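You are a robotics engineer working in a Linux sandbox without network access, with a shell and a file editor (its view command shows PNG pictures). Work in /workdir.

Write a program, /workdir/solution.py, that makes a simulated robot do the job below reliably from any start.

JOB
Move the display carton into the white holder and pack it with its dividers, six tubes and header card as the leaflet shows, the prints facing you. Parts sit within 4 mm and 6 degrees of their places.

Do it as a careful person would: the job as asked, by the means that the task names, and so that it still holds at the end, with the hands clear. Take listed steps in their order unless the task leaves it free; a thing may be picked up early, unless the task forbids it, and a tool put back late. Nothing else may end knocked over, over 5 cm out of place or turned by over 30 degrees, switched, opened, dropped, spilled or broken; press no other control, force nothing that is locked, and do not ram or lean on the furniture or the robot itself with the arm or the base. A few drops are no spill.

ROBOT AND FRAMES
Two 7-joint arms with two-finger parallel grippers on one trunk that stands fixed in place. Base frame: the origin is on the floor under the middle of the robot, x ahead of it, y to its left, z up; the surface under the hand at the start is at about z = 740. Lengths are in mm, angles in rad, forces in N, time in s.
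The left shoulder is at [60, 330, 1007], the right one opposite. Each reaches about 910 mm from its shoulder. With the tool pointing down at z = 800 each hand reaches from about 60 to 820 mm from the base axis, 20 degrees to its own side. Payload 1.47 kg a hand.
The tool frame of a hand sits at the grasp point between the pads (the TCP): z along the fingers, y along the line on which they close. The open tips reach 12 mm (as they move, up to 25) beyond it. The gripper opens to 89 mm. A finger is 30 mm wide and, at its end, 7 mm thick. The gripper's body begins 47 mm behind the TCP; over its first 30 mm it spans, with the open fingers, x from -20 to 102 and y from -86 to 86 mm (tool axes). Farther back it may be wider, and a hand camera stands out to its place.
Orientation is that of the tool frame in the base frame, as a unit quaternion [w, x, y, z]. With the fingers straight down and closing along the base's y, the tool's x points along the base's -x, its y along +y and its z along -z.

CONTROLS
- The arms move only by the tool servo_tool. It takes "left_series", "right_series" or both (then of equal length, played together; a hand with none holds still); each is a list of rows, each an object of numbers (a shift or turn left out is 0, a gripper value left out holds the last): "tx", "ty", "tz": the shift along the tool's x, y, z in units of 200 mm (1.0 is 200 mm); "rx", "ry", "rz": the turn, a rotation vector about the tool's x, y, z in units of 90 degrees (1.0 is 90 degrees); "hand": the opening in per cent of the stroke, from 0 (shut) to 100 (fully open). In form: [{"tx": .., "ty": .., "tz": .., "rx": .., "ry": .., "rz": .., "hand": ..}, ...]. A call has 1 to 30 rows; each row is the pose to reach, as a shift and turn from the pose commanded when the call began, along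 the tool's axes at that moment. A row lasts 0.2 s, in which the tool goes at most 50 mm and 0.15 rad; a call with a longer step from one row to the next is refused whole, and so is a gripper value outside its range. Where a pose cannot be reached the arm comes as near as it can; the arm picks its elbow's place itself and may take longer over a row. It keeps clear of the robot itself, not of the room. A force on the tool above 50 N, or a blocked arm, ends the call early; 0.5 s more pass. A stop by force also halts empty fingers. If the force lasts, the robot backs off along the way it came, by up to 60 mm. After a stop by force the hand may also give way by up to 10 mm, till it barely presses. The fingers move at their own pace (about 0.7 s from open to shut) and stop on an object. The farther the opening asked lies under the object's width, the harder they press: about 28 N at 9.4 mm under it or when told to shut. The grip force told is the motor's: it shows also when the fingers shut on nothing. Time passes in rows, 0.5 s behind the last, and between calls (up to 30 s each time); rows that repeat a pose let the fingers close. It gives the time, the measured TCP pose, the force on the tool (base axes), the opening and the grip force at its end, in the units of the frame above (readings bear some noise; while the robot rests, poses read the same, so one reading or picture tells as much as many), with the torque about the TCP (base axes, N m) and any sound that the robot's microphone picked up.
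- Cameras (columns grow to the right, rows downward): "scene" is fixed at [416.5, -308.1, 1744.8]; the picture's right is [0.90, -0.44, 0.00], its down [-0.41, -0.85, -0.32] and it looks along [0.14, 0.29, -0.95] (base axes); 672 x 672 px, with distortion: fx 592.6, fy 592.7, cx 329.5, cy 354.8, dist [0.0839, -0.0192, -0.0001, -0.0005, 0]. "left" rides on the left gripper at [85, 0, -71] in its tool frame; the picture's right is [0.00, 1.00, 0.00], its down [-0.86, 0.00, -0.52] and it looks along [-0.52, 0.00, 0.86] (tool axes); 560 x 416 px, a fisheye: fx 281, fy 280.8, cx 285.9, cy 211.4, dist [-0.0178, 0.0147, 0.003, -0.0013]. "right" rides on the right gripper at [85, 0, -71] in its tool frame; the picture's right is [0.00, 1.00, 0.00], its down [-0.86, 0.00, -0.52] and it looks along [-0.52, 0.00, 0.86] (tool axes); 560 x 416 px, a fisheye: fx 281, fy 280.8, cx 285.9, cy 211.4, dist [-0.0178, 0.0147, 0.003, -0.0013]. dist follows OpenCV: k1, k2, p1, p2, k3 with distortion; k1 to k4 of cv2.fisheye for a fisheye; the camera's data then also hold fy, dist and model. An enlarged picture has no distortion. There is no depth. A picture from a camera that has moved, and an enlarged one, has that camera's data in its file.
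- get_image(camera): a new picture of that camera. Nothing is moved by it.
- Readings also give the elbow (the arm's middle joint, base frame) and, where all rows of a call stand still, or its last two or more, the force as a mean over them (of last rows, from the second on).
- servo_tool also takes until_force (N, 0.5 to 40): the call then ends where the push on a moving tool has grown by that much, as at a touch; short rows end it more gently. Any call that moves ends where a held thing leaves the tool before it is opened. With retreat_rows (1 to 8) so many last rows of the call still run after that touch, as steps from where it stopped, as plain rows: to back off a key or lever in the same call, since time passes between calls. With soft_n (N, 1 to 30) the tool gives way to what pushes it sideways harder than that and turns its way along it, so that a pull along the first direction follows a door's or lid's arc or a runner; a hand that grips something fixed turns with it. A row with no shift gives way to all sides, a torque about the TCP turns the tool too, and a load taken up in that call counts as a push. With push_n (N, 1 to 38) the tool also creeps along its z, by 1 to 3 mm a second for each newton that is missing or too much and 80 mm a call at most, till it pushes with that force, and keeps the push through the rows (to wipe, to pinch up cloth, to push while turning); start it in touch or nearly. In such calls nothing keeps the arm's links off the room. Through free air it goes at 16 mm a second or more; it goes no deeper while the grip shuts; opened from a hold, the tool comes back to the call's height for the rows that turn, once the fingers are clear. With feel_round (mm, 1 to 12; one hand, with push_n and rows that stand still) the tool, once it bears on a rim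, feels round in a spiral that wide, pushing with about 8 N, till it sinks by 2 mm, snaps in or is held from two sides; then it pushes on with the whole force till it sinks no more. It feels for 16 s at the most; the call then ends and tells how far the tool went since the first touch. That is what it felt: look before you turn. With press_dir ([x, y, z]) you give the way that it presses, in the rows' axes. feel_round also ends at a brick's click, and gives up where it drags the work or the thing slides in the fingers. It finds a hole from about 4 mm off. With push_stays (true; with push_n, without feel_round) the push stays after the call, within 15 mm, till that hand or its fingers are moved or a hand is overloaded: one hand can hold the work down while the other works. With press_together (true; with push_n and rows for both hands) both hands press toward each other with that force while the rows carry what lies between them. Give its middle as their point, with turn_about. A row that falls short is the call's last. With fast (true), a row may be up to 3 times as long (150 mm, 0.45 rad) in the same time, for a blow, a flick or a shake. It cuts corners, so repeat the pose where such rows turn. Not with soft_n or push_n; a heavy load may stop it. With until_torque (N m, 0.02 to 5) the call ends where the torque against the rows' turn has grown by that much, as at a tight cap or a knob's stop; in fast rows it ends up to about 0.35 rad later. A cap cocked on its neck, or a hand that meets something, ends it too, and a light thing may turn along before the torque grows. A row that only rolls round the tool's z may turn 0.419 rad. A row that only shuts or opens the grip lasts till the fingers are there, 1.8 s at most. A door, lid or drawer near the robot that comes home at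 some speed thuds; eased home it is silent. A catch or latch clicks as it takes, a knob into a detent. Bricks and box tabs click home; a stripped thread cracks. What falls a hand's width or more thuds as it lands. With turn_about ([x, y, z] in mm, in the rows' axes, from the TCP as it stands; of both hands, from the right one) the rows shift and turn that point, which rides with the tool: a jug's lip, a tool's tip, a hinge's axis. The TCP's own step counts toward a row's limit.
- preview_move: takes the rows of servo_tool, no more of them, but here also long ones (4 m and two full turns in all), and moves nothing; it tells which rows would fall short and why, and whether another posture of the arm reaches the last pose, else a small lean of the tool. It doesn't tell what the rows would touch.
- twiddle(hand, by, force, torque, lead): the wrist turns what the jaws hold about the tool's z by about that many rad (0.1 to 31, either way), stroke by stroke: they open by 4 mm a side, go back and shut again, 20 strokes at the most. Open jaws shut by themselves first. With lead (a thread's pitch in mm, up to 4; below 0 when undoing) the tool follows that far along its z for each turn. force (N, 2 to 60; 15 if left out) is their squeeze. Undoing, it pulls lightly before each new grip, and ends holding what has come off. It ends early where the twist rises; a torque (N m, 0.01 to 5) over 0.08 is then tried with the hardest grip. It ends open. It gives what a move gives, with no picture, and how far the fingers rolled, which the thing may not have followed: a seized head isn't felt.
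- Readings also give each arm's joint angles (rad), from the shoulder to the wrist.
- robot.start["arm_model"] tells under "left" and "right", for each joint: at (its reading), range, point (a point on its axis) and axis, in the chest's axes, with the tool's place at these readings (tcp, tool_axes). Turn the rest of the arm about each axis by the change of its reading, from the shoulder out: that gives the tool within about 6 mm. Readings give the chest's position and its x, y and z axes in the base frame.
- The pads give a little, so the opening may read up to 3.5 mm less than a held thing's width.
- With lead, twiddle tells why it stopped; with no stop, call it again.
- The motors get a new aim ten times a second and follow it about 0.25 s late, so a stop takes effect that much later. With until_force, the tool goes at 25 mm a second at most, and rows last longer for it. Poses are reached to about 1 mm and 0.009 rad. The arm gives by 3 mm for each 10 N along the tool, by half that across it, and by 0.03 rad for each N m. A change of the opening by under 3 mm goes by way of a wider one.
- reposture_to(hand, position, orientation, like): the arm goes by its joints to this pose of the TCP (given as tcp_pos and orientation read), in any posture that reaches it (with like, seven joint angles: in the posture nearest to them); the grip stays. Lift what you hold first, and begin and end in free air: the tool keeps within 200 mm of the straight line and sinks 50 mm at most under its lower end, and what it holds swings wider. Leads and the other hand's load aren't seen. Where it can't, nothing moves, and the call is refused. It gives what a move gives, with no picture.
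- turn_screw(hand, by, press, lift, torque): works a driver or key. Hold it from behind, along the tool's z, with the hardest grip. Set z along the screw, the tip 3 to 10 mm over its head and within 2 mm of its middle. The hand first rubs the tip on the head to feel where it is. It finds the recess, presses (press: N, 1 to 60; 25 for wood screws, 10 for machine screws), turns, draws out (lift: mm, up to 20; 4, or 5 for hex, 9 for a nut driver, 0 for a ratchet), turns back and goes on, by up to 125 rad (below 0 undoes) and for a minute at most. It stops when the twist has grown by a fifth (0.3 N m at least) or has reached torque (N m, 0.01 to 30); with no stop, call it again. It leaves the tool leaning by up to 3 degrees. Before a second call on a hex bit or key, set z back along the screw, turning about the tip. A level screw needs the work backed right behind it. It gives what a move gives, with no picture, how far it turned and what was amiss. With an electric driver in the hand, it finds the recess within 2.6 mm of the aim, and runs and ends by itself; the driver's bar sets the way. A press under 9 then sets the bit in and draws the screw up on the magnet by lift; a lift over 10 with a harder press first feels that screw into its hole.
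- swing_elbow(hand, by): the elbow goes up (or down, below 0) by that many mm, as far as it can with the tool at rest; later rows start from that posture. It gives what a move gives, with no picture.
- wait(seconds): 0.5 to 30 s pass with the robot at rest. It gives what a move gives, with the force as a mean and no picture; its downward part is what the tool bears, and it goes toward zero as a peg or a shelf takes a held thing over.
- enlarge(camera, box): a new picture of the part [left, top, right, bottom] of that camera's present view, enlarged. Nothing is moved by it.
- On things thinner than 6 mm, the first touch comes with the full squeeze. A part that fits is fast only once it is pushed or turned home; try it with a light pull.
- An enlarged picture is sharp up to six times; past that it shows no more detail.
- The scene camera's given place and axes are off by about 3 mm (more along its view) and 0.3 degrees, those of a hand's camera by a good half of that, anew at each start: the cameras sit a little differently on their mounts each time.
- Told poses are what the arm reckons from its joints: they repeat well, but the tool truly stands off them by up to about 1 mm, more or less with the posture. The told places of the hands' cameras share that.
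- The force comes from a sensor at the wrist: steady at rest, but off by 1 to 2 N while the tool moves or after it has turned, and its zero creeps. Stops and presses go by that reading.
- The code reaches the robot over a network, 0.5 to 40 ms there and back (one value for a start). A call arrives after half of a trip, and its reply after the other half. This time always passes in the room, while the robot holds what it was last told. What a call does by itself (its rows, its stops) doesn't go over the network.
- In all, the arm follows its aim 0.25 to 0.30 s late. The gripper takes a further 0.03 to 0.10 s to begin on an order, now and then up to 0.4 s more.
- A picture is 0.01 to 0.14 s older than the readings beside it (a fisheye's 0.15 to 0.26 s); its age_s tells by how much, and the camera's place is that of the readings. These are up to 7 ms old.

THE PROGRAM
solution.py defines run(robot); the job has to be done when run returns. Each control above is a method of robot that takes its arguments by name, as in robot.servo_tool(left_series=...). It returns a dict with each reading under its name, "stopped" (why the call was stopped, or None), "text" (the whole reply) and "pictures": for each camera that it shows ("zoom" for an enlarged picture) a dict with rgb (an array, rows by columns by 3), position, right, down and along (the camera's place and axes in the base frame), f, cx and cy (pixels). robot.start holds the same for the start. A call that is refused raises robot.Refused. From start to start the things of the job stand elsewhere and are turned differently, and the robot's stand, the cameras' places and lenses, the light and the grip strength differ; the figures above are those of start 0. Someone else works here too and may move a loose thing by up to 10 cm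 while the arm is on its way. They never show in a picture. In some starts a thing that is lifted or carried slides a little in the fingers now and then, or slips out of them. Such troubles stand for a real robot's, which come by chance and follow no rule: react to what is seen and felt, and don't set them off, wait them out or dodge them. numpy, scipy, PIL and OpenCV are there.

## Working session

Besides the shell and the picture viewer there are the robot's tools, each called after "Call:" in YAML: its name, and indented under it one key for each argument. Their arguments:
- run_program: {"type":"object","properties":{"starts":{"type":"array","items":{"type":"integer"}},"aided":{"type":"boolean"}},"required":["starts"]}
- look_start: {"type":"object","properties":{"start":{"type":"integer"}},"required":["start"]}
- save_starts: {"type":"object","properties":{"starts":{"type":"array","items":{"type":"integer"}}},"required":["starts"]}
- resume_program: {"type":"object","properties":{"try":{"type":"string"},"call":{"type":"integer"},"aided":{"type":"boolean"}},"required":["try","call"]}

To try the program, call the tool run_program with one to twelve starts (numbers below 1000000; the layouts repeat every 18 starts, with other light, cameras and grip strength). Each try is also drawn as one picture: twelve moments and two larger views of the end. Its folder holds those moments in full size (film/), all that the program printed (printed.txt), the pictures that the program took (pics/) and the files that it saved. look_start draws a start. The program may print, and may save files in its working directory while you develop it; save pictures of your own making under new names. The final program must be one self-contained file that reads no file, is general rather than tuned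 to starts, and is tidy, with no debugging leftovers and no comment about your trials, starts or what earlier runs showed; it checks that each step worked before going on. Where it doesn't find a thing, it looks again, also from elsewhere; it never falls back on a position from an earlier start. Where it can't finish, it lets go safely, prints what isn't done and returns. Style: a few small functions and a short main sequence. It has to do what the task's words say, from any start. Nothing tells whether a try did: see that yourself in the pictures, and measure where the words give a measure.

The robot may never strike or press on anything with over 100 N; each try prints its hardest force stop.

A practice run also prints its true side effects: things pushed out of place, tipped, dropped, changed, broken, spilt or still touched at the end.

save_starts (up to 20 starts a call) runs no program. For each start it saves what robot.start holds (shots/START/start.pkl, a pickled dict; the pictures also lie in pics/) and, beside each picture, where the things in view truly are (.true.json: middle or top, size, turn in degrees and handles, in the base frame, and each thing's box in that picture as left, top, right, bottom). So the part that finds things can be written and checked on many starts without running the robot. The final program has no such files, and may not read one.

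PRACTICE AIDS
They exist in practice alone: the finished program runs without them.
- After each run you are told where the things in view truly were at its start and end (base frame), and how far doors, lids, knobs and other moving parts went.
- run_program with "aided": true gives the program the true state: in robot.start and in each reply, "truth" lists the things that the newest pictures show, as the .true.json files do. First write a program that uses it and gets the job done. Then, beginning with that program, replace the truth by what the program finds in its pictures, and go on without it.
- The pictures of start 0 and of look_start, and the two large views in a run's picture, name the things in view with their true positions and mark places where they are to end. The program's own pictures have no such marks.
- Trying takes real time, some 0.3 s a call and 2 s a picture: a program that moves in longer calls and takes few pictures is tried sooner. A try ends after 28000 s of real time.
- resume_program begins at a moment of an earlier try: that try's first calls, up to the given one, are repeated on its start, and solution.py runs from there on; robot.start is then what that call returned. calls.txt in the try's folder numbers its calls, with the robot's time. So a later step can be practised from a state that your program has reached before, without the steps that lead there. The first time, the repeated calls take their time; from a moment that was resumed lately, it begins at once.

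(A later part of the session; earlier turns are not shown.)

View /workdir/pics/s.png

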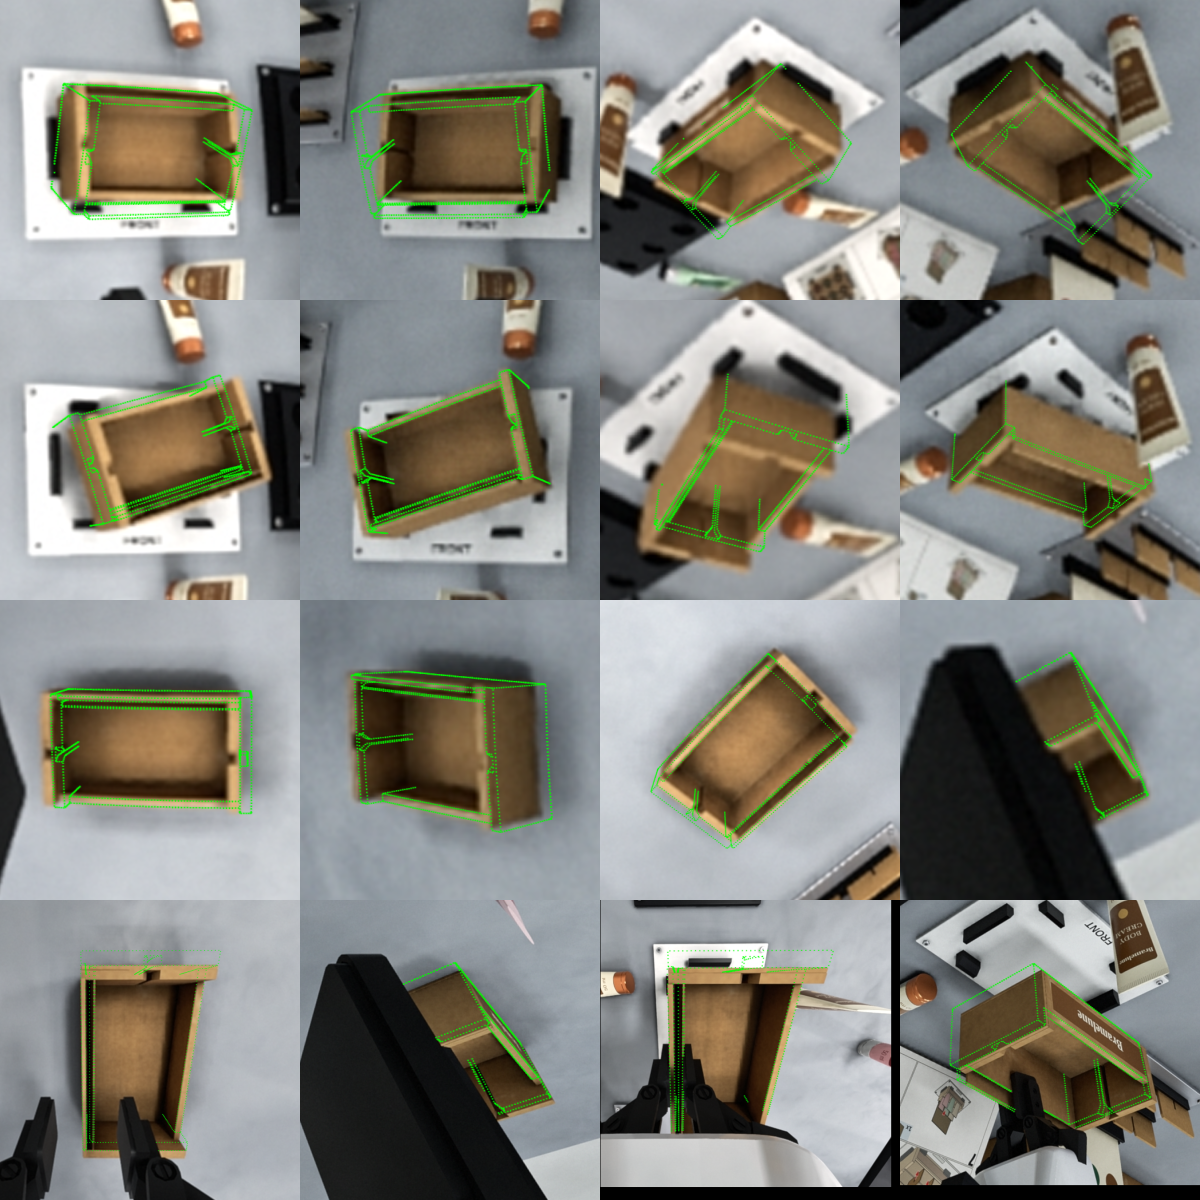

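```bash
cd /workdir; ls; wc -l src/*; cat mk.sh; cat src/p1*
```

```text
dev
mk.sh
old
pics
runs
shots
solution.py
src
start0
  282 src/p1_geom.py
  237 src/p2_vision.py
  205 src/p3_arm.py
  121 src/p4_plan.py
  547 src/p5_job.py
 1392 total
#!/bin/bash
cd /workdir; if [ "$1" = final ]; then cat src/p*.py > solution.py; else cat src/p*.py dev/hook.py > solution.py; fi; python -c "import ast;ast.parse(open('/workdir/solution.py').read())" && wc -l solution.py
"""Packs the counter display: carton into the holder, then dividers, tubes and header card.

Every thing is a union of coloured convex solids. The two hand cameras find the things by
colour and measure them by their edges; the same solids serve to plan clear grips and ways.
Lengths are in mm, angles in degrees, joint angles in rad.
"""
from collections import Counter, namedtuple
from contextlib import suppress
from functools import cached_property, lru_cache
from itertools import accumulate, product

import cv2
import numpy as np
from numpy.linalg import inv, norm
from scipy.spatial import ConvexHull
from scipy.spatial.transform import Rotation

BENCH_TOP = 740.0
LENS = np.array([85.0, 0, -71])
ANY, GREY, WHITE, BLACK, BROWN, CREAM, PINK, RED, MINT, GREEN, PAPER = range(11)
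RANDOM = np.random.default_rng(0)


# ---------------------------------------------------------------- geometry

def pose(shift=(0, 0, 0), rx=0, ry=0, rz=0):
    matrix = np.eye(4)
    matrix[:3, :3] = Rotation.from_euler("xyz", [rx, ry, rz], degrees=True).as_matrix()
    matrix[:3, 3] = shift
    return matrix


def frame(position, axes):
    matrix = pose(position)
    matrix[:3, :3] = np.transpose(axes)
    return matrix


def lifted(place, height):
    result = place.copy()
    result[2, 3] += height
    return result


def backed(tool, length):
    return tool @ pose((0, 0, -length))


def nudged(poses, steps, pivot):
    """The poses shifted and turned about their own point `pivot` by steps of six numbers."""
    turns = Rotation.from_rotvec(np.radians(steps[..., 3:])).as_matrix() @ poses[..., :3, :3]
    result = np.array(np.broadcast_to(poses, turns.shape[:-2] + (4, 4)))
    result[..., :3, 3] += steps[..., :3] + (poses[..., :3, :3] - turns) @ pivot
    result[..., :3, :3] = turns
    return result


def carried(poses, points):
    return points @ np.swapaxes(poses[..., :3, :3], -1, -2) + poses[..., None, :3, 3]


def turn_between(start, end):
    """The rotation vector (rad, base axes) that turns one pose into another."""
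    return cv2.Rodrigues(end[:3, :3] @ start[:3, :3].T)[0].ravel()


def distance(a, b, pivot=(0, 0, 0)):
    """How far (mm) and by how much of a turn two poses differ."""
    return norm((a - b)[:3] @ np.r_[pivot, 1]), np.degrees(norm(turn_between(a, b)))


def unit(vectors):
    return vectors / (norm(vectors, axis=-1, keepdims=True) + 1e-12)


def prism(outline, axis, low, high):
    return np.vstack([np.insert(np.array(outline, float), axis, end, 1) for end in (low, high)])


def circle(radius, corners=24):
    angles = np.arange(corners) * 2 * np.pi / corners
    return radius * np.c_[np.cos(angles), np.sin(angles)]


def box(xs, ys, zs):
    return np.array(list(product(xs, ys, zs)), float)


def both(points, axis=1):
    return [points, points * np.where(np.arange(3) == axis, -1, 1)]


class Shape:
    """Convex solids, given in groups of (colour, [corner points, ...])."""

    def __init__(self, *groups):
        self.colours = [colour for colour, solids in groups for _ in solids]
        self.hulls = [ConvexHull(points) for _, solids in groups for points in solids]
        self.corners = [hull.points[hull.vertices] for hull in self.hulls]
        self.planes = [np.unique(hull.equations.round(6), axis=0) for hull in self.hulls]
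        points = np.vstack(self.corners)
        self.middle = (points.min(0) + points.max(0)) / 2
        self.radius = norm(points - self.middle, axis=1).max()

    @cached_property
    def surface(self):
        """Evenly strewn points of the open surface, with their normals and colours."""
        triangles = np.vstack([hull.points[hull.simplices] for hull in self.hulls])
        normals = np.vstack([hull.equations[:, :3] for hull in self.hulls])
        colours = np.repeat(self.colours, [len(hull.simplices) for hull in self.hulls])
        areas = norm(np.cross(*np.diff(triangles, axis=1).swapaxes(0, 1)), axis=1)
        share, u, v = np.outer(1.220744085 ** -np.arange(1, 4), np.arange(8000) + 0.5) % 1
        pick = np.searchsorted(np.cumsum(areas), share * areas.sum())
        weights = np.c_[1 - np.sqrt(u), np.sqrt(u) * (1 - v), np.sqrt(u) * v]
        points = np.einsum("nk,nkc->nc", weights, triangles[pick])
        outside = np.c_[points + 0.05 * normals[pick], np.ones(len(pick))]
        free = np.all([(outside @ planes.T).max(1) > 0 for planes in self.planes], 0)
        return points[free], normals[pick[free]], colours[pick[free]]

    @cached_property
    def edges(self):
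        """Points along all edges, with the edges' directions."""
        points, directions = [], []
        for hull in (h for h, colour in zip(self.hulls, self.colours) if colour != ANY):
            for face, k in np.ndindex(hull.neighbors.shape):
                other = hull.neighbors[face, k]
                if other > face and not np.allclose(*hull.equations[[face, other]], atol=1e-4):
                    a, b = hull.points[np.delete(hull.simplices[face], k)]
                    count = int(norm(b - a) / min(2.5, self.radius / 40)) + 1
                    points.append(a + np.outer((np.arange(count) + 0.5) / count, b - a))
                    directions.append(np.tile(unit(b - a), (count, 1)))
        return np.vstack(points), np.vstack(directions)


class Body:
    def __init__(self, shape, place, name="robot"):
        self.shape, self.pose, self.name = shape, place, name
        self.pivot = shape.middle if shape else np.zeros(3)

    @property
    def middle(self):
        return carried(self.pose, self.pivot)[0]


class Solids:
    """The convex solids of some bodies, in the base frame."""

    def __init__(self, bodies):
        self.bodies = bodies
        self.firsts = np.cumsum([0] + [len(body.shape.colours) for body in bodies[:-1]])
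        self.colours = np.array([c for body in bodies for c in body.shape.colours] + [GREY])
        self.corners = [carried(b.pose, points) for b in bodies for points in b.shape.corners]
        self.planes = [planes @ back for b in bodies for back in [inv(b.pose)]
                       for planes in b.shape.planes]

    def cast(self, origin, rays):
        """Range, normal and number of the solid that each ray meets first (-1: none)."""
        depth, normal = np.full(len(rays), 1e5), np.zeros((len(rays), 3))
        solid = np.full(len(rays), -1)
        for number, (corners, planes) in enumerate(zip(self.corners, self.planes)):
            sight = unit(corners - origin)
            axis = unit(sight.mean(0))
            cone = (sight @ axis).min()
            near = np.nonzero(rays @ axis >= (cone if cone > 0 else -1))[0]
            slope = rays[near] @ planes[:, :3].T + 1e-12
            ranges = -(planes[:, :3] @ origin + planes[:, 3]) / slope
            entries = np.where(slope < 0, ranges, -np.inf)
            entry, leave = entries.max(1), np.where(slope > 0, ranges, np.inf).min(1)
            hit = (entry > 0) & (entry < np.minimum(leave, depth[near]))
            depth[near[hit]], solid[near[hit]] = entry[hit], number
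            normal[near[hit]] = planes[entries[hit].argmax(1), :3]
        return depth, normal, solid

    @cached_property
    def packed(self):
        starts = [np.cumsum([0] + [len(a) for a in arrays[:-1]])
                  for arrays in (self.corners, self.planes)]
        return np.vstack(self.corners), np.vstack(self.planes), *starts

    def gaps(self, other):
        """A lower bound of the distance from each of these bodies to the other's."""
        def beyond(a, b):
            heights = a.packed[0] @ b.packed[1][:, :3].T
            lowest = np.minimum.reduceat(heights, a.packed[2], 0) + b.packed[1][:, 3]
            return np.maximum.reduceat(lowest, b.packed[3], 1)
        gaps = np.maximum(beyond(self, other), beyond(other, self).T)
        return np.minimum.reduceat(gaps.min(1), self.firsts)


# ---------------------------------------------------------------- the things
# Own frames: origin at the middle of the underside, x through the printed face, y along it.

def tube_shape(body, label, cap):
    def ring(z, thick, wide, pointed, angles, coat=0.0):
        return [(xs * (thick * np.cos(a) ** pointed + coat), ys * wide * np.sin(a), z)
                for a, xs, ys in product(angles, (1, -1), (1, -1))]
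    profile = [(16.6, 15.3, 15.2, 1), (39.2, 12, 18.2, 1.33), (72, 7.1, 21.9, 1.5),
               (101.6, 2.7, 22.1, 1.5), (118, 1.2, 22.9, 1.5)]
    skin = [ring(*level, np.radians([0, 14, 28, 42, 55, 72, 89])) for level in profile]
    prints = [ring(*level, np.linspace(0, angle, 5), 0.3)
              for level, angle in zip(profile[1:], (0.855, 0.79, 0.88))]
    return Shape((cap, [prism(circle(15), 2, 0, 16.6)]),
                 *[(colour, [np.array(low + high) for low, high in zip(rings, rings[1:])])
                   for colour, rings in ((body, skin), (label, prints))])


def card(outline):
    return prism(outline, 0, -1.5, 1.5)


def holder_shape():
    def block(face):
        return [(face, 6), (face + 10, 6), (face + 10, 22.4), (face + 5, 22.4), (face, 14.9)]
    blocks = [b for half in both(prism(block(48.7), 1, 45, 71)) for b in both(half, 0)]
    return Shape((WHITE, [box((-80, 76), (-112, 112), (5.9, 6))]),
                 (BLACK, blocks + both(prism(block(82.3), 0, -28, 28))))


def rack_shape():
    bars = [box((x + 1.8 * side, x + 6.7 * side), (-79.6, 79.6), (6, top))
            for x, top in ((-52, 19.2), (0, 19.2), (52, 31.4)) for side in (1, -1)]
    return Shape((GREY, [box((-77.5, 77.5), (-99.6, 99.6), (5.9, 6))]), (BLACK, bars))


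def carton_shape():
    ends = [prism([(x, 0), (x, 56), (-2 + 6 * side, 56), (-2 + 2 * side, 49), (-2 + 2 * side, 0)],
                  1, 72, 78) for x, side in ((-47.3, -1), (47.3, 1))]
    ends.append(box((-47.3, 47.3), (78, 81), (0, 56)))
    walls = [box((-47.3, 47.3), (-81, 81), (0, 3)), box((-47.3, -41.5), (-72, 72), (0, 40)),
             box((44.3, 47.3), (-72, 72), (0, 66)),
             prism([(37.5, 0), (37.5, 56), (38.5, 56), (41.4, 51), (41.4, 0)], 1, -72, 72)]
    return Shape((BROWN, walls + [half for end in ends for half in both(end)]))


def header_shape():
    dots = [(colour, [prism(circle(14.1) + (y, 91.5), 0, -1.2, -1)])
            for colour, y in ((BROWN, 42.1), (GREEN, 0), (RED, -42.1))]
    return Shape((BROWN, [box((-0.8, 1), (-70, 70), (0, 170))]),
                 (CREAM, [box((-1, -0.8), (-70, 70), (0, 119))]), *dots)


SHAPES = {
    "leaflet": Shape((PAPER, [prism([(-97, 0), (-94, 0), (72, 265), (69, 265)], 1, -210, 210)])),
    "parcel": Shape((BROWN, [box((-85, 85), (-160, 160), (0, 70))])),
    "holder": holder_shape(),
    "tray": Shape((BLACK, [box((-79, 79), (-114, 114), (0, 6)),
                           box((-65.5, 65.5), (-98, 98), (6, 20))])),
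    "rack": rack_shape(),
    "carton": carton_shape(),
    "long divider": Shape((BROWN, [
        card([(-75, 0), (75, 0), (77, 4), (77, 23.5), (-77, 23.5), (-77, 4)]),
        card([(-22.5, 23.5), (22.5, 23.5), (22.5, 42), (19.5, 48), (-19.5, 48), (-22.5, 42)]),
        *both(card([(26.5, 23.5), (77, 23.5), (77, 48), (29.5, 48), (26.5, 42)]))])),
    "short divider": Shape((BROWN, [
        card([(-38.5, 24.5), (38.5, 24.5), (38.5, 48), (-38.5, 48)]),
        *both(card([(1.9, 0), (36.5, 0), (38.5, 4), (38.5, 24.5), (1.9, 24.5)]))])),
    "header card": header_shape(),
    "cream tube": tube_shape(CREAM, BROWN, BROWN),
    "green tube": tube_shape(MINT, GREEN, GREY),
    "pink tube": tube_shape(PINK, RED, WHITE),
}
BENCH = Body(Shape((GREY, [box((200, 1200), (-900, 900), (-30, 0))])),
             pose((0, 0, BENCH_TOP)), "bench")


def fingertip(gap):
    """How far the fingertips reach beyond the TCP."""
    return np.sqrt(55 ** 2 - (gap / 2 - 10) ** 2) - 31.5


@lru_cache(None)
def gripper_shape(gap):
    y, z = gap / 2, fingertip(gap)
    finger = [box((-14, 14), (y, y + 2), (z - 36.5, z - 0.5)),
              box((-15, 15), (y + 2, y + 7.6), (z - 38, z)),
              box((-12, 12), (y + 6, y + 11.9), (z - 44, z - 14.7))]
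    links = prism([(y + 3, z - 44), (y + 14, z - 36), (y + 24, z - 42), (52 + 0.45 * gap, z - 66),
                   (52 + 0.4 * gap, z - 84), (15, -50)], 0, -12, 12)
    palm = np.vstack([box((-26, 26), (-53, 53), [-47]), box((-39, 39), (-53, 53), [-190])])
    return Shape((BLACK, [half for part in finger for half in both(part)]),
                 (ANY, [*both(links), palm, box((-58, -26), (-18, 18), (-122, -85)),
                        box((26, 110), (-14, 14), (-112, -75))]))
```

```bash
cd /workdir; cat src/p2*
```

```text
# ---------------------------------------------------------------- seeing

# Mean and spread of log brightness, log red/green and log blue/green, against the bench's.
TONES = {
    GREY: ((-0.07, 0, 0), (0.14, 0.018, 0.02)),
    WHITE: ((0.35, 0.015, -0.025), (0.1, 0.02, 0.025)),
    BLACK: ((-1.6, 0.01, 0), (0.4, 0.05, 0.05)),
    BROWN: ((-0.55, 0.31, -0.44), (0.4, 0.09, 0.12)),
    CREAM: ((0.15, 0.07, -0.16), (0.2, 0.035, 0.045)),
    PINK: ((0.03, 0.26, -0.02), (0.22, 0.08, 0.035)),
    RED: ((-0.65, 0.7, 0.01), (0.3, 0.2, 0.07)),
    MINT: ((0.02, -0.13, -0.17), (0.22, 0.045, 0.045)),
    GREEN: ((-0.78, -0.4, -0.27), (0.3, 0.17, 0.08)),
}


def tones(rgb):
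    red, green, blue = cv2.split(np.log(cv2.GaussianBlur(rgb.astype(np.float32), (0, 0), 0.7) + 12))
    return np.dstack([(red + green + blue) / 3, red - green, blue - green])


def bench_tone(rgb):
    """The commonest grey of a wide picture."""
    pixels = tones(rgb)[::4, ::4].reshape(-1, 3)
    pixels = pixels[(pixels[:, 0] > 4.2) & (norm(pixels[:, 1:], axis=1) < 0.2)]
    tone = np.median(pixels, 0)
    for _ in range(5):
        tone = pixels[norm((pixels - tone) / (0.25, 0.06, 0.06), axis=1) < 1].mean(0)
    return tone


class View(Body):
    """A hand camera's picture. Its pose is the tool's; `mount` is the camera's error on the hand."""

    def __init__(self, picture, tool, mount, grey, robot_bodies):
        super().__init__(None, tool, "view")
        axes = [picture[axis] for axis in ("right", "down", "along")]
        self.on_tool = frame(LENS, axes @ tool[:3, :3])
        self.mount, self.grey, self.robot_bodies = mount, grey, robot_bodies
        self.rgb = picture["rgb"]
        self.last = np.array(self.rgb.shape[1::-1]) - 1
        self.focal = np.array([picture["f"], picture.get("fy", picture["f"])])
        self.centre = np.array([picture["cx"], picture["cy"]])
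        self.bend = picture["dist"] if picture.get("model") == "fisheye" else None

    @property
    def camera(self):
        return self.pose @ self.mount.pose @ self.on_tool

    @property
    def eye(self):
        return self.camera[:3, 3]

    def radius_at(self, angle):
        if self.bend is None:
            return np.tan(np.minimum(angle, 1.5))
        return angle * np.polyval([*self.bend[::-1], 1], angle * angle)

    def project(self, points):
        seen = carried(inv(self.camera), points)
        off = np.hypot(seen[..., :1], seen[..., 1:2]) + 1e-9
        radius = self.radius_at(np.arctan2(off, seen[..., 2:]))
        return self.centre + self.focal * seen[..., :2] * (radius / off)

    def inside(self, pixels):
        ok = ((pixels > 2) & (pixels < self.last - 2)).all(-1)
        return ok if self.bend is None else ok & (norm(pixels - self.centre, axis=-1) < 285)

    def nearest(self, pixels):
        return np.moveaxis(np.clip(pixels + 0.5, 0, self.last).astype(int), -1, 0)

    @cached_property
    def membership(self):
        """For each colour, how likely each pixel is to show it."""
        tone = (tones(self.rgb) - self.grey).astype(np.float32)
        odds = np.zeros((PAPER + 1, *tone.shape[:2]), np.float32)
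        for colour, (mean, spread) in TONES.items():
            distance = (((tone - np.float32(mean)) / np.float32(spread)) ** 2).sum(2)
            odds[colour] = (1 + distance / 8) ** -5.5 / np.prod(spread)
        shares = odds / (odds.sum(0) + 0.5)
        shares[PAPER] = shares[[WHITE, CREAM, BROWN]].sum(0)
        return shares

    def render(self, solids):
        """For each pixel: range and number of the solid that it should show, and how well it does."""
        height, width = self.rgb.shape[:2]
        grid = np.dstack(np.meshgrid(np.arange(width), np.arange(height)))
        flat = (grid[::2, ::2].reshape(-1, 2) + 0.5 - self.centre) / self.focal
        angles = np.linspace(0, 1.45, 400)
        angle = np.interp(norm(flat, axis=1), self.radius_at(angles), angles)
        rays = np.c_[unit(flat) * np.sin(angle)[:, None], np.cos(angle)] @ self.camera[:3, :3].T
        depth, _, solid = solids.cast(self.eye, rays)
        index = (grid[..., 1] // 2) * ((width + 1) // 2) + grid[..., 0] // 2
        expected = np.take_along_axis(self.membership, solids.colours[solid][index][None], 0)[0]
        return depth[index] * self.inside(grid), solid[index], expected

    def evidence(self, others):
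        """How much better each colour explains each pixel than the others do, and their range."""
        depth, _, expected = self.render(Solids(others + self.robot_bodies))
        gain = self.membership - expected
        gain[ANY] = 0
        return gain, depth

    def match_edges(self, body, others, reach):
        """The body's visible edge points, and where the picture has an edge within reach of each."""
        points, directions = body.shape.edges
        placed, directions = carried(body.pose, points), directions @ body.pose[:3, :3].T
        sight = placed - self.eye
        distance, aside = norm(sight, axis=1), 0.03 * unit(np.cross(sight, directions))
        solids = Solids([body] + others + [b for b in self.robot_bodies if b is not body])
        depth, normal, solid = zip(*[solids.cast(self.eye, unit(sight + s * aside))
                                     for s in (1, -1)])
        colour = solids.colours[np.array(solid)]
        distinct = ((abs(depth[0] - depth[1]) > 3) | (colour[0] != colour[1])
                    | ((normal[0] * normal[1]).sum(1) < 0.6))
        distinct &= (colour[0] != BLACK) | (colour[1] != BLACK)
        distinct &= (colour[0] != ANY) & (colour[1] != ANY)
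        pixels = self.project(placed)
        along = unit(self.project(placed + directions) - pixels)
        keep = (distinct & (np.maximum(*depth) > distance - 0.5) & self.inside(pixels)
                & (np.minimum(*depth) > distance - 8))
        points, pixels, along = points[keep], pixels[keep], along[keep]
        across, scale = along[:, ::-1] * (-1, 1), self.focal[0] / np.median(distance)
        shift, strength = self.steepest(pixels, along, across, colour[:, keep], max(2, reach * scale))
        return Match(self, body, points, pixels + shift[:, None] * across, across, strength, scale)

    def colour_change(self, lines, colours):
        """How well each place on the lines shows the change from the second colour to the first."""
        column, row = self.nearest(lines)
        lead = (self.membership[colours[0][:, None], row, column]
                - self.membership[colours[1][:, None], row, column])
        change = np.clip(0.15 + lead[:, 8:] - lead[:, :-8], 0.03, 1)
        return np.where((colours[0] == colours[1])[:, None], 1, change)

    def steepest(self, pixels, along, across, colours, reach):
        if not len(pixels):
            return np.zeros(0), np.zeros(0)
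        smooth = cv2.GaussianBlur(self.rgb.astype(np.float32), (0, 0), 0.8)
        offsets = np.arange(-np.ceil(reach) - 2, np.ceil(reach) + 2.1, 0.5)
        lines = pixels[:, None] + offsets[:, None] * across[:, None]
        profile = sum(cv2.remap(smooth, np.float32(lines + k * along[:, None]), None,
                                cv2.INTER_LINEAR, borderMode=cv2.BORDER_REPLICATE)
                      for k in (-1.5, 0, 1.5)) / 3
        slope = norm(profile[:, 4:-2] - profile[:, 2:-4], axis=2)
        before, here, after, offsets = slope[:, :-2], slope[:, 1:-1], slope[:, 2:], offsets[4:-4]
        change = self.colour_change(lines, colours)
        merit = ((here >= before) & (here > after)) * np.sqrt(here) * change
        merit *= np.exp(-(offsets / reach) ** 2)
        best = np.arange(len(pixels)), merit.argmax(1)
        shift = 0.25 * (before - after)[best] / np.minimum((before - 2 * here + after)[best], -1e-6)
        strength = np.clip((here[best] - 3) / 10, 0, 1) * (merit[best] > 0) * np.sqrt(change[best])
        return offsets[best[1]] + np.clip(shift, -0.5, 0.5), strength


class Match(namedtuple("Match", "view body points targets across strength scale")):
    def misses(self):
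        """How far (px) the body's edge points lie from the edges that were found for them."""
        pixels = self.view.project(carried(self.body.pose, self.points))
        return ((pixels - self.targets) * self.across).sum(1)


def fit_edges(bodies, views, others, free, reach=2.5):
    """Shifts and turns all in `free` ({body: spread in its own axes}) till the bodies' edges
    meet those in the views. Returns the share of the first body's edge points that then do."""
    starts, steps = [item.pose for item in free], np.zeros(6 * len(free))

    def misses(steps):
        for (item, spread), start, step in zip(free.items(), starts, steps.reshape(-1, 6)):
            item.pose = start @ nudged(np.eye(4), step * spread, item.pivot)
        return np.hstack([match.misses() for match in matches])

    for window in np.geomspace(reach, 0.8, 4):
        matches = [view.match_edges(body, [b for b in others + bodies if b is not body], window)
                   for view in views for body in bodies]
        strength = np.hstack([match.strength for match in matches])
        tolerance = np.hstack([np.full(len(m.points), max(0.4, window * m.scale / 4))
                               for m in matches])
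        miss, change = misses(steps), np.zeros(len(steps))
        slopes = np.transpose([(misses(steps + 0.01 * e) - miss) / 0.01 for e in np.eye(len(steps))])
        for _ in range(8):
            weight = 0.3 * strength / (1 + ((miss + slopes @ change) / tolerance) ** 2)
            weighted = slopes.T * weight
            change = -np.linalg.solve(weighted @ slopes + np.eye(len(steps)), weighted @ miss + steps)
        steps = steps + change
        miss = misses(steps)
    first = np.hstack([np.full(len(m.points), m.body is bodies[0]) for m in matches])
    return np.sum((abs(miss) < 2 * tolerance) & (strength > 0) & first) / (first.sum() + 10)


def agreement(bodies, views):
    """For each body: how well its pixels show its colours (0 to 1), and how much of it is seen."""
    total = np.zeros((2, len(bodies)))
    for view in views:
        solids = Solids(bodies + view.robot_bodies)
        depth, solid, expected = view.render(solids)
        seen = (depth > 0) & (solid >= 0)
        owner = np.searchsorted(solids.firsts, solid[seen], "right") - 1
        area = (depth[seen] / view.focal[0]) ** 2
        total += [np.bincount(owner, w, len(solids.bodies))[:len(bodies)]
                  for w in (area * expected[seen], area)]
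    return {body: (good / (area + 20), area) for body, good, area in zip(bodies, *total)}


def colour_scores(shape, poses, views, evidence, count):
    """For each pose: the colour evidence summed over the shape's image."""
    points, normals, colours = (array[:count] for array in shape.surface)
    placed, score = carried(poses, points), 0
    facing = normals @ np.swapaxes(poses[:, :3, :3], 1, 2)
    for view, (gain, depth) in zip(views, evidence):
        sight = view.eye - placed
        distance = np.sqrt(np.einsum("nmc,nmc->nm", sight, sight))
        column, row = view.nearest(view.project(placed))
        weight = np.einsum("nmc,nmc->nm", sight, facing).clip(0) / distance ** 3
        weight *= distance.mean() ** 2 / count * (distance < depth[row, column] + 4)
        score = score + (weight * gain[colours, row, column]).sum(1)
    return score


def search(body, starts, spread, views, others):
    """Moves the body to the pose, bred from `starts`, that suits the views' colours best."""
    evidence = [view.evidence(others) for view in views]
    poses = np.array(starts)
    rounds = [(60, 200, 1), (100, 80, 0.7), (200, 40, 0.5), (300, 16, 0.3), (600, 8, 0.18),
              (1200, 4, 0.1), (1600, 2, 0.06)]
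    for count, keep, share in rounds:
        score = colour_scores(body.shape, poses, views, evidence, count)
        best = poses[np.argsort(-score)]
        cells = np.round(np.c_[carried(best, body.pivot[None])[:, 0] / (spread[0] * share),
                               best[:, :3, 2]])
        best = best[np.sort(np.unique(cells, axis=0, return_index=True)[1])[:keep]]
        parents = best[np.arange(150000 // count) % len(best)]
        steps = RANDOM.normal(size=(len(parents), 6)) * spread * share
        poses = np.vstack([best, nudged(parents, steps * (RANDOM.random(steps.shape) < 0.7),
                                        body.pivot)])
    body.pose = poses[colour_scores(body.shape, poses, views, evidence, 2500).argmax()]
```

```bash
cd /workdir; cat src/p3*
```

```text
# ---------------------------------------------------------------- the arms

class Mishap(Exception):
    """A step did not go as planned."""


def limb(*joints):
    """A solid round some (point, radius) pairs."""
    ball = unit(np.vstack([box(*[(-1, 1)] * 3), np.eye(3), -np.eye(3)]))
    return Shape((ANY, [np.vstack([point + radius * ball for point, radius in joints])]))


class Arm:
    """One arm with its gripper and camera."""

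    def __init__(self, robot, side, readings):
        self.robot, self.side, self.readings = robot, side, readings
        self.sign = 1 if side == "left" else -1
        model = robot.start["arm_model"][side]
        chest = frame(robot.start["chest position"], robot.start["chest axes"])
        self.rest, self.limits = np.array(model["at"]), np.transpose(model["range"])
        self.points = carried(chest, np.array(model["point"]))
        self.axes = unit(model["axis"] @ chest[:3, :3].T)
        self.tool_at_rest = chest @ frame(model["tcp"], model["tool_axes"])
        low, high = carried(self.tool_at_rest, np.array([(0, 0, -205), (0, 0, -265)]))
        self.forearm = limb((self.points[3], 68), (self.points[5], 58))
        self.wrist = limb((self.points[5], 58), (low, 52), (high, 52))
        self.mount, self.grey, self.commanded = Body(None, np.eye(4)), None, self.tool
        self.lens = View(robot.start["pictures"][side], self.tool, self.mount, None, [])

    @property
    def tool(self):
        w, x, y, z = self.readings[f"{self.side}_orientation"]
        return frame(self.readings[f"{self.side}_tcp_pos"],
                     Rotation.from_quat([x, y, z, w]).as_matrix().T)

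    @property
    def joints(self):
        return np.array(self.readings[f"{self.side}_joint angles"])

    @property
    def gap(self):
        return max(0, self.readings[f"{self.side}_finger_gap"])

    @property
    def holds(self):
        return self.gap > 0.8 and self.readings[f"{self.side}_grip_force"] > 8

    def links(self, joints):
        """How far each link stands from its place in the arm's model."""
        steps = np.tile(np.eye(4), (7, 1, 1))
        steps[:, :3, :3] = Rotation.from_rotvec(self.axes * (joints - self.rest)[:, None]).as_matrix()
        steps[:, :3, 3] = self.points - np.einsum("kij,kj->ki", steps[:, :3, :3], self.points)
        return np.array(list(accumulate(steps, np.matmul)))

    def tool_at(self, joints):
        return self.links(joints)[-1] @ self.tool_at_rest

    def solve(self, target, guess=None):
        """Joints that put the tool there, elbow up and with room to spare; None where there are none."""
        wrist = target[:3, 3] - 247 * target[:3, 2] - self.points[0]
        if norm(wrist) > 725 or wrist[0] < 150:
            return None
        if guess is None:
            guess = np.array([-self.sign * np.arctan2(wrist[1], wrist[0]), 0.2, 0, 1.4, 0, 1.2, 0])
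            x, y, _ = target[:3, 0] @ self.tool_at(guess)[:3, :3]
            guess[6] = -self.sign * np.arctan2(y, x)
            joints = self.converge(target, guess)
            joints[6] = (joints[6] + np.pi) % (2 * np.pi) - np.pi
        else:
            joints = self.converge(target, guess.copy())
        within = (joints > self.limits[0] + 0.12) & (joints < self.limits[1] - 0.12)
        return joints if within.all() and joints[3] > 0.58 and joints[5] > 0.2 else None

    def converge(self, target, joints):
        free = [0, 1, 3, 4, 5, 6]
        for _ in range(30):
            links = self.links(joints)
            tool = links[-1] @ self.tool_at_rest
            error = np.r_[target[:3, 3] - tool[:3, 3], 300 * turn_between(tool, target)]
            if abs(error).max() < 0.3:
                return joints
            axes = np.einsum("kij,kj->ki", links[:, :3, :3], self.axes)
            levers = tool[:3, 3] - carried(links, self.points[:, None])[:, 0]
            slopes = np.hstack([np.cross(axes, levers), 300 * axes])[free]
            step = np.linalg.solve(slopes @ slopes.T + 100 * np.eye(6), slopes @ error)
            joints[free] += step * min(1, 0.4 / abs(step).max())
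        return joints * np.nan

    def bodies(self, joints=None, gap=None, tool=None):
        """Gripper, forearm and wrist: as they stand, or as they would at these joints."""
        if joints is None:
            joints, gap, tool = self.joints, self.gap, self.tool
        links = self.links(joints)
        tool = links[-1] @ self.tool_at_rest if tool is None else tool
        return [Body(gripper_shape(round(gap)), tool), Body(self.forearm, links[3]),
                Body(self.wrist, links[5])]

    def climb(self, joints, height):
        """Waypoints up to that height: straight up as far as the arm reaches, then by the shoulder."""
        rungs = [joints]
        for _ in range(8):
            tool = self.tool_at(rungs[-1])
            step = min(55, height - tool[2, 3])
            if step > 10:
                straight = self.solve(lifted(tool, step), rungs[-1])
                rungs.append(rungs[-1] - np.eye(7)[1] * step / 600 if straight is None else straight)
        return rungs[:2] + rungs[2:][-1:]

    def route(self, end, obstacles, load):
        """The lowest way to these joints that keeps the arm and its load well off the obstacles."""
        solids, in_hand = Solids(obstacles), load and inv(self.tool) @ load.pose
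        lowest = min(solid[:, 2].min() for solid in Solids([load or self.bodies()[0]]).corners)
        routes, over_tubes = [], BENCH_TOP + 140 + self.tool[2, 3] - lowest
        near = distance(self.tool, self.tool_at(end))[0] < 60
        for height in [0] * int(near) + list(np.arange(over_tubes, 1200, 50)):
            corners = self.climb(self.joints, height) + self.climb(end, height)[::-1]
            gaps = []
            for a, b in zip(corners, corners[1:]):
                count = int(norm((b - a) * (700, 700, 500, 500, 300, 300, 130)) / 18) + 1
                for joints in np.linspace(a, b, count + 1)[1:]:
                    moving = self.bodies(joints, self.gap)
                    moving += [Body(load.shape, moving[0].pose @ in_hand)] if load else []
                    gaps.append(solids.gaps(Solids(moving)).min())
            crowding = np.sum(np.maximum(0, 30 - np.array(gaps)) ** 2) + 1e5 * (min(gaps) < 2)
            routes.append((crowding + 30 * len(routes), corners))
            if min(cost for cost, _ in routes) < 30 * len(routes):
                break
        cost, corners = min(routes, key=lambda route: route[0])
        if cost > 1e5:
            raise Mishap("no clear way")
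        return corners

    def call(self, control, **arguments):
        try:
            reply = getattr(self.robot, control)(**arguments)
        except self.robot.Refused as refusal:
            raise Mishap(str(refusal)) from refusal
        self.readings.update(reply)
        return reply

    def drive(self, target, control, **arguments):
        """A call that moves the tool. Only a touch that was asked for may stop it."""
        stopped = self.call(control, **arguments)["stopped"]
        self.commanded = self.tool if stopped or distance(self.tool, target)[0] > 8 else target
        if stopped and "until_force" not in arguments:
            raise Mishap(stopped)

    def travel(self, target, obstacles, load=None):
        """Goes through free air to a tool pose."""
        end = self.solve(target)
        if end is None:
            raise Mishap("out of reach")
        if abs(end - self.joints).max() < 0.06 and norm((target - self.tool)[:3, 3]) < 3:
            return
        corners = self.route(end, obstacles, load)
        stops = [joints for a, b in zip(corners, corners[1:])
                 for joints in np.linspace(a, b, int(abs(b - a)[:6].max() / 0.9) + 2)[1:]]
        for joints in stops:
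            tool = target if joints is stops[-1] else self.tool_at(joints)
            x, y, z, w = Rotation.from_matrix(tool[:3, :3]).as_quat().tolist()
            self.drive(tool, "reposture_to", hand=self.side, position=tool[:3, 3].tolist(),
                       orientation=[w, x, y, z], like=joints.tolist())

    def slide(self, target, step=20, touch=None):
        """Goes straight to a tool pose, by `step` mm a row; with `touch` (N), till it meets something."""
        change = inv(self.commanded) @ target
        shift, turn = change[:3, 3], turn_between(np.eye(4), change)
        count = min(30, int(max(norm(shift) / step, norm(turn) / 0.06)) + 1)
        rows = np.outer(np.arange(1, count + 1) / count, np.r_[shift / 200, turn * 2 / np.pi])
        rows = [dict(zip(("tx", "ty", "tz", "rx", "ry", "rz"), row)) for row in rows.tolist()]
        self.drive(target, "servo_tool", **{f"{self.side}_series": rows},
                   **({"until_force": touch} if touch else {}))

    def open_to(self, gap):
        if abs(gap - self.gap) > 3 or gap == 0:
            rows = [{"hand": min(100, gap / 0.888)}] * 2
            self.drive(self.commanded, "servo_tool", **{f"{self.side}_series": rows})

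    def look(self, robot_bodies, focus=None, radius=0):
        """A wide view, or an enlarged one round a point; None if the camera does not face it."""
        if focus is None:
            picture = self.call("get_image", camera=self.side)["pictures"][self.side]
            self.grey = bench_tone(picture["rgb"]) if self.grey is None else self.grey
        else:
            self.lens.pose = self.tool
            middle = self.lens.project(focus)[0]
            if not self.lens.inside(middle):
                return None
            half = np.clip(self.lens.focal[0] * radius / norm(focus - self.lens.eye), 40, 170)
            middle = np.clip(middle, half, self.lens.last - half)
            corners = np.r_[middle - half, middle + half].astype(int).tolist()
            picture = self.call("enlarge", camera=self.side, box=corners)["pictures"]["zoom"]
        return View(picture, self.tool, self.mount, self.grey, robot_bodies)

    def station(self, eye, focus, upside_down):
        """The tool pose that puts the camera at `eye`, looking at `focus` (y counts to its own side)."""
        eye, focus = (np.array([x, self.sign * y - 50, z]) for x, y, z in (eye, focus))
        sight = unit(focus - eye)
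        bearing, slant = np.degrees([np.arctan2(sight[1], sight[0]), np.arccos(-sight[2])])
        turn = (pose(rx=180, rz=bearing + 180) @ pose(ry=31.2 - slant) if upside_down
                else pose(rx=180, rz=bearing) @ pose(ry=31.2 + slant))
        return pose(eye) @ turn @ pose(-LENS)
```

```bash
cd /workdir; cat src/p4*
```

```text
# ---------------------------------------------------------------- grips and plans

# A grip: the tool's poses in the part's frame, the fingers' gaps, how far the hand stays off
# before and after, and how much deeper it may go if nothing stops it.
Grip = namedtuple("Grip", "cost taken held width opening rise extra")
# One arm's taking or leaving of a part at a place, with the tubes that are in the way of it.
Step = namedtuple("Step", "cost arm grip place rise blockers")
HOVER, PASSING_COST = 76, 250
ACROSS_WIDTH = [pose(ry=side) for side in (90, -90)]
ACROSS_HEIGHT = [pose(rx=90, rz=side) for side in (90, -90)]
ALL_ROUND = [pose(ry=90, rz=turn) for turn in range(0, 360, 10)]
MEETINGS = [pose((400, y, BENCH_TOP + height), rz=turn)
            for height in (130, 220) for turn in (0, 25, -25) for y in (0, 130, -130)]


class Plan(namedtuple("Plan", "cost part take leave")):
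    """Where the two steps are those of different arms, the part is passed from hand to hand."""

    @property
    def blockers(self):
        return self.take.blockers + self.leave.blockers


def by_cost(entry):
    return entry[0]


def signed(*values):
    return sorted({sign * value for value in values for sign in (1, -1)})


def seating_grips(points, width, depth, openings, leans, rolls=(0,), rise=HOVER):
    """Grips from above on a part's faces, with the fingertips `depth` beyond one of the points.
    A roll only serves the taking: once it is free, the part settles flat between the pads."""
    grips = []
    for point, opening, lean, roll, flip in product(points, openings, leans, rolls, (0, 180)):
        above = pose(point, rx=180, rz=90 + flip)
        back = backed(pose(ry=lean), fingertip(width) - depth)
        cost = 0.02 * lean ** 2 + 0.3 * roll ** 2 + 0.2 * (abs(point[1]) - abs(points[0][1]))
        grips.append(Grip(cost, above @ pose(rx=roll) @ back, above @ back, width, opening, rise, 0))
    return grips


def lifting_grips(points, ways, width, depth, opening, cost=0):
    """Grips that only serve to lift a part that lies; the fingers feel for what it lies on."""
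    grips = []
    for point, way, lean, flip in product(points, ways, signed(0, 15, 30, 45), (0, 180)):
        corner = backed(pose(point) @ way, 15 * abs(np.sin(np.radians(lean))) - depth)
        tool = backed(corner @ pose(ry=lean) @ pose(rz=flip), fingertip(width))
        grips.append(Grip(cost + 0.03 * lean ** 2, tool, tool, width, opening, HOVER, 10))
    return grips


SEATING = {
    "carton": seating_grips([(42.4, y, 46) for y in (0, 30, -30)], 10, 8, [36], signed(0, 12, 24, 36)),
    "long": seating_grips([(0, 0, 41)], 3, 7, [11], signed(0, 10, 20, 30), signed(0, 3, 6, 9)),
    "short": seating_grips([(0, y, 42.5) for y in (21, -21)], 3, 5.5, [14], signed(0, 8, 16, 24)),
    "header": seating_grips([(0, y, 161) for y in (0, 40, -40)], 2, 8, [20], signed(0, 15, 30, 45),
                            signed(0, 4, 8, 12, 16), rise=36),
    "tube": seating_grips([(0, 0, 104)], 10, 14, [36, 28], signed(0, 10, 20, 30, 40)),
}
LIFTING = {
    "carton": [],
    "long": lifting_grips([(0, y, 24) for y in (56, -56)], ACROSS_HEIGHT, 48, -3, 60),
    "short": lifting_grips([(0, 0, 24)], ACROSS_WIDTH, 77, -3, 88, cost=20)
    + lifting_grips([(0, y, 24) for y in (26, -26)], ACROSS_HEIGHT, 48, -3, 60),
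    "header": [],
    "tube": lifting_grips([(0, 0, 10)], ALL_ROUND, 31, 1, 46)
    + lifting_grips([(0, 0, 40), (0, 0, 64)], ACROSS_WIDTH, 38, 0, 60, cost=30),
}


def kind(part):
    return "tube" if part.name.endswith("tube") else part.name.split()[0]


def rate(arm, grip, part, tool, ends, solids, movable=()):
    """What it costs to go straight between the tool pose at a part and each of `ends`,
    and the movable things in the way of that."""
    joints = arm.solve(tool) if tool[2, 2] < -0.35 else None
    postures = [None if joints is None else arm.solve(end, joints) for end in ends]
    if any(posture is None for posture in postures):
        return np.inf, []
    bodies = arm.bodies(joints, grip.opening, tool)
    sweeps = [[Body(body.shape, pose(share * (end - tool)[:3, 3]) @ body.pose)
               for body in bodies for share in (0, 0.5, 1)] for end in ends]
    gaps = solids.gaps(Solids(sum(sweeps, [Body(gripper_shape(grip.width), tool)])))
    own = Solids([part]).gaps(Solids(sweeps[0]))[0]
    if min(own, *(gap for body, gap in zip(solids.bodies, gaps) if body not in movable)) < 1.2:
        return np.inf, []
    blockers = [body for body, gap in zip(solids.bodies, gaps) if gap < 5 and body in movable]
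    crowding = np.sum(np.maximum(0, 14 - np.maximum(0, np.r_[gaps, own])) ** 2)
    strain = (120 * max(0, 1.1 - postures[-1][3]) ** 2 + 2 * abs(joints[6])
              + 0.06 * max(0, -arm.sign * tool[1, 3]))
    return 0.3 * crowding + strain + 200 * len(blockers), blockers


def meeting(giving, taking, part, obstacles):
    """A pose in the air at which one step's hand can pass the part to the other's, or None."""
    first, second = giving.grip.held, taking.grip.taken
    down, across = unit(first[:3, 2] + second[:3, 2]), unit(first[:3, 2] - second[:3, 2])
    across *= giving.arm.sign
    between = frame((first + second)[:3, 3] / 2, [np.cross(across, down), -across, -down])
    solids = Solids(obstacles)
    for spot in MEETINGS:
        placed = Body(part.shape, spot @ inv(between))
        hands = [(giving, placed.pose @ first), (taking, placed.pose @ second)]
        postures = [step.arm.solve(tool) for step, tool in hands]
        if any(posture is None for posture in postures):
            continue
        bodies = [step.arm.bodies(posture, step.grip.opening, tool)
                  for (step, tool), posture in zip(hands, postures)]
        if Solids(bodies[0]).gaps(Solids(bodies[1])).min() < 6:
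            return None
        if solids.gaps(Solids(sum(bodies, [placed]))).min() > 40 and all(
                rate(step.arm, step.grip, placed, tool, [backed(tool, HOVER)], Solids(other))[0] < np.inf
                for (step, tool), other in zip(hands, bodies[::-1])):
            return placed.pose
    return None
```

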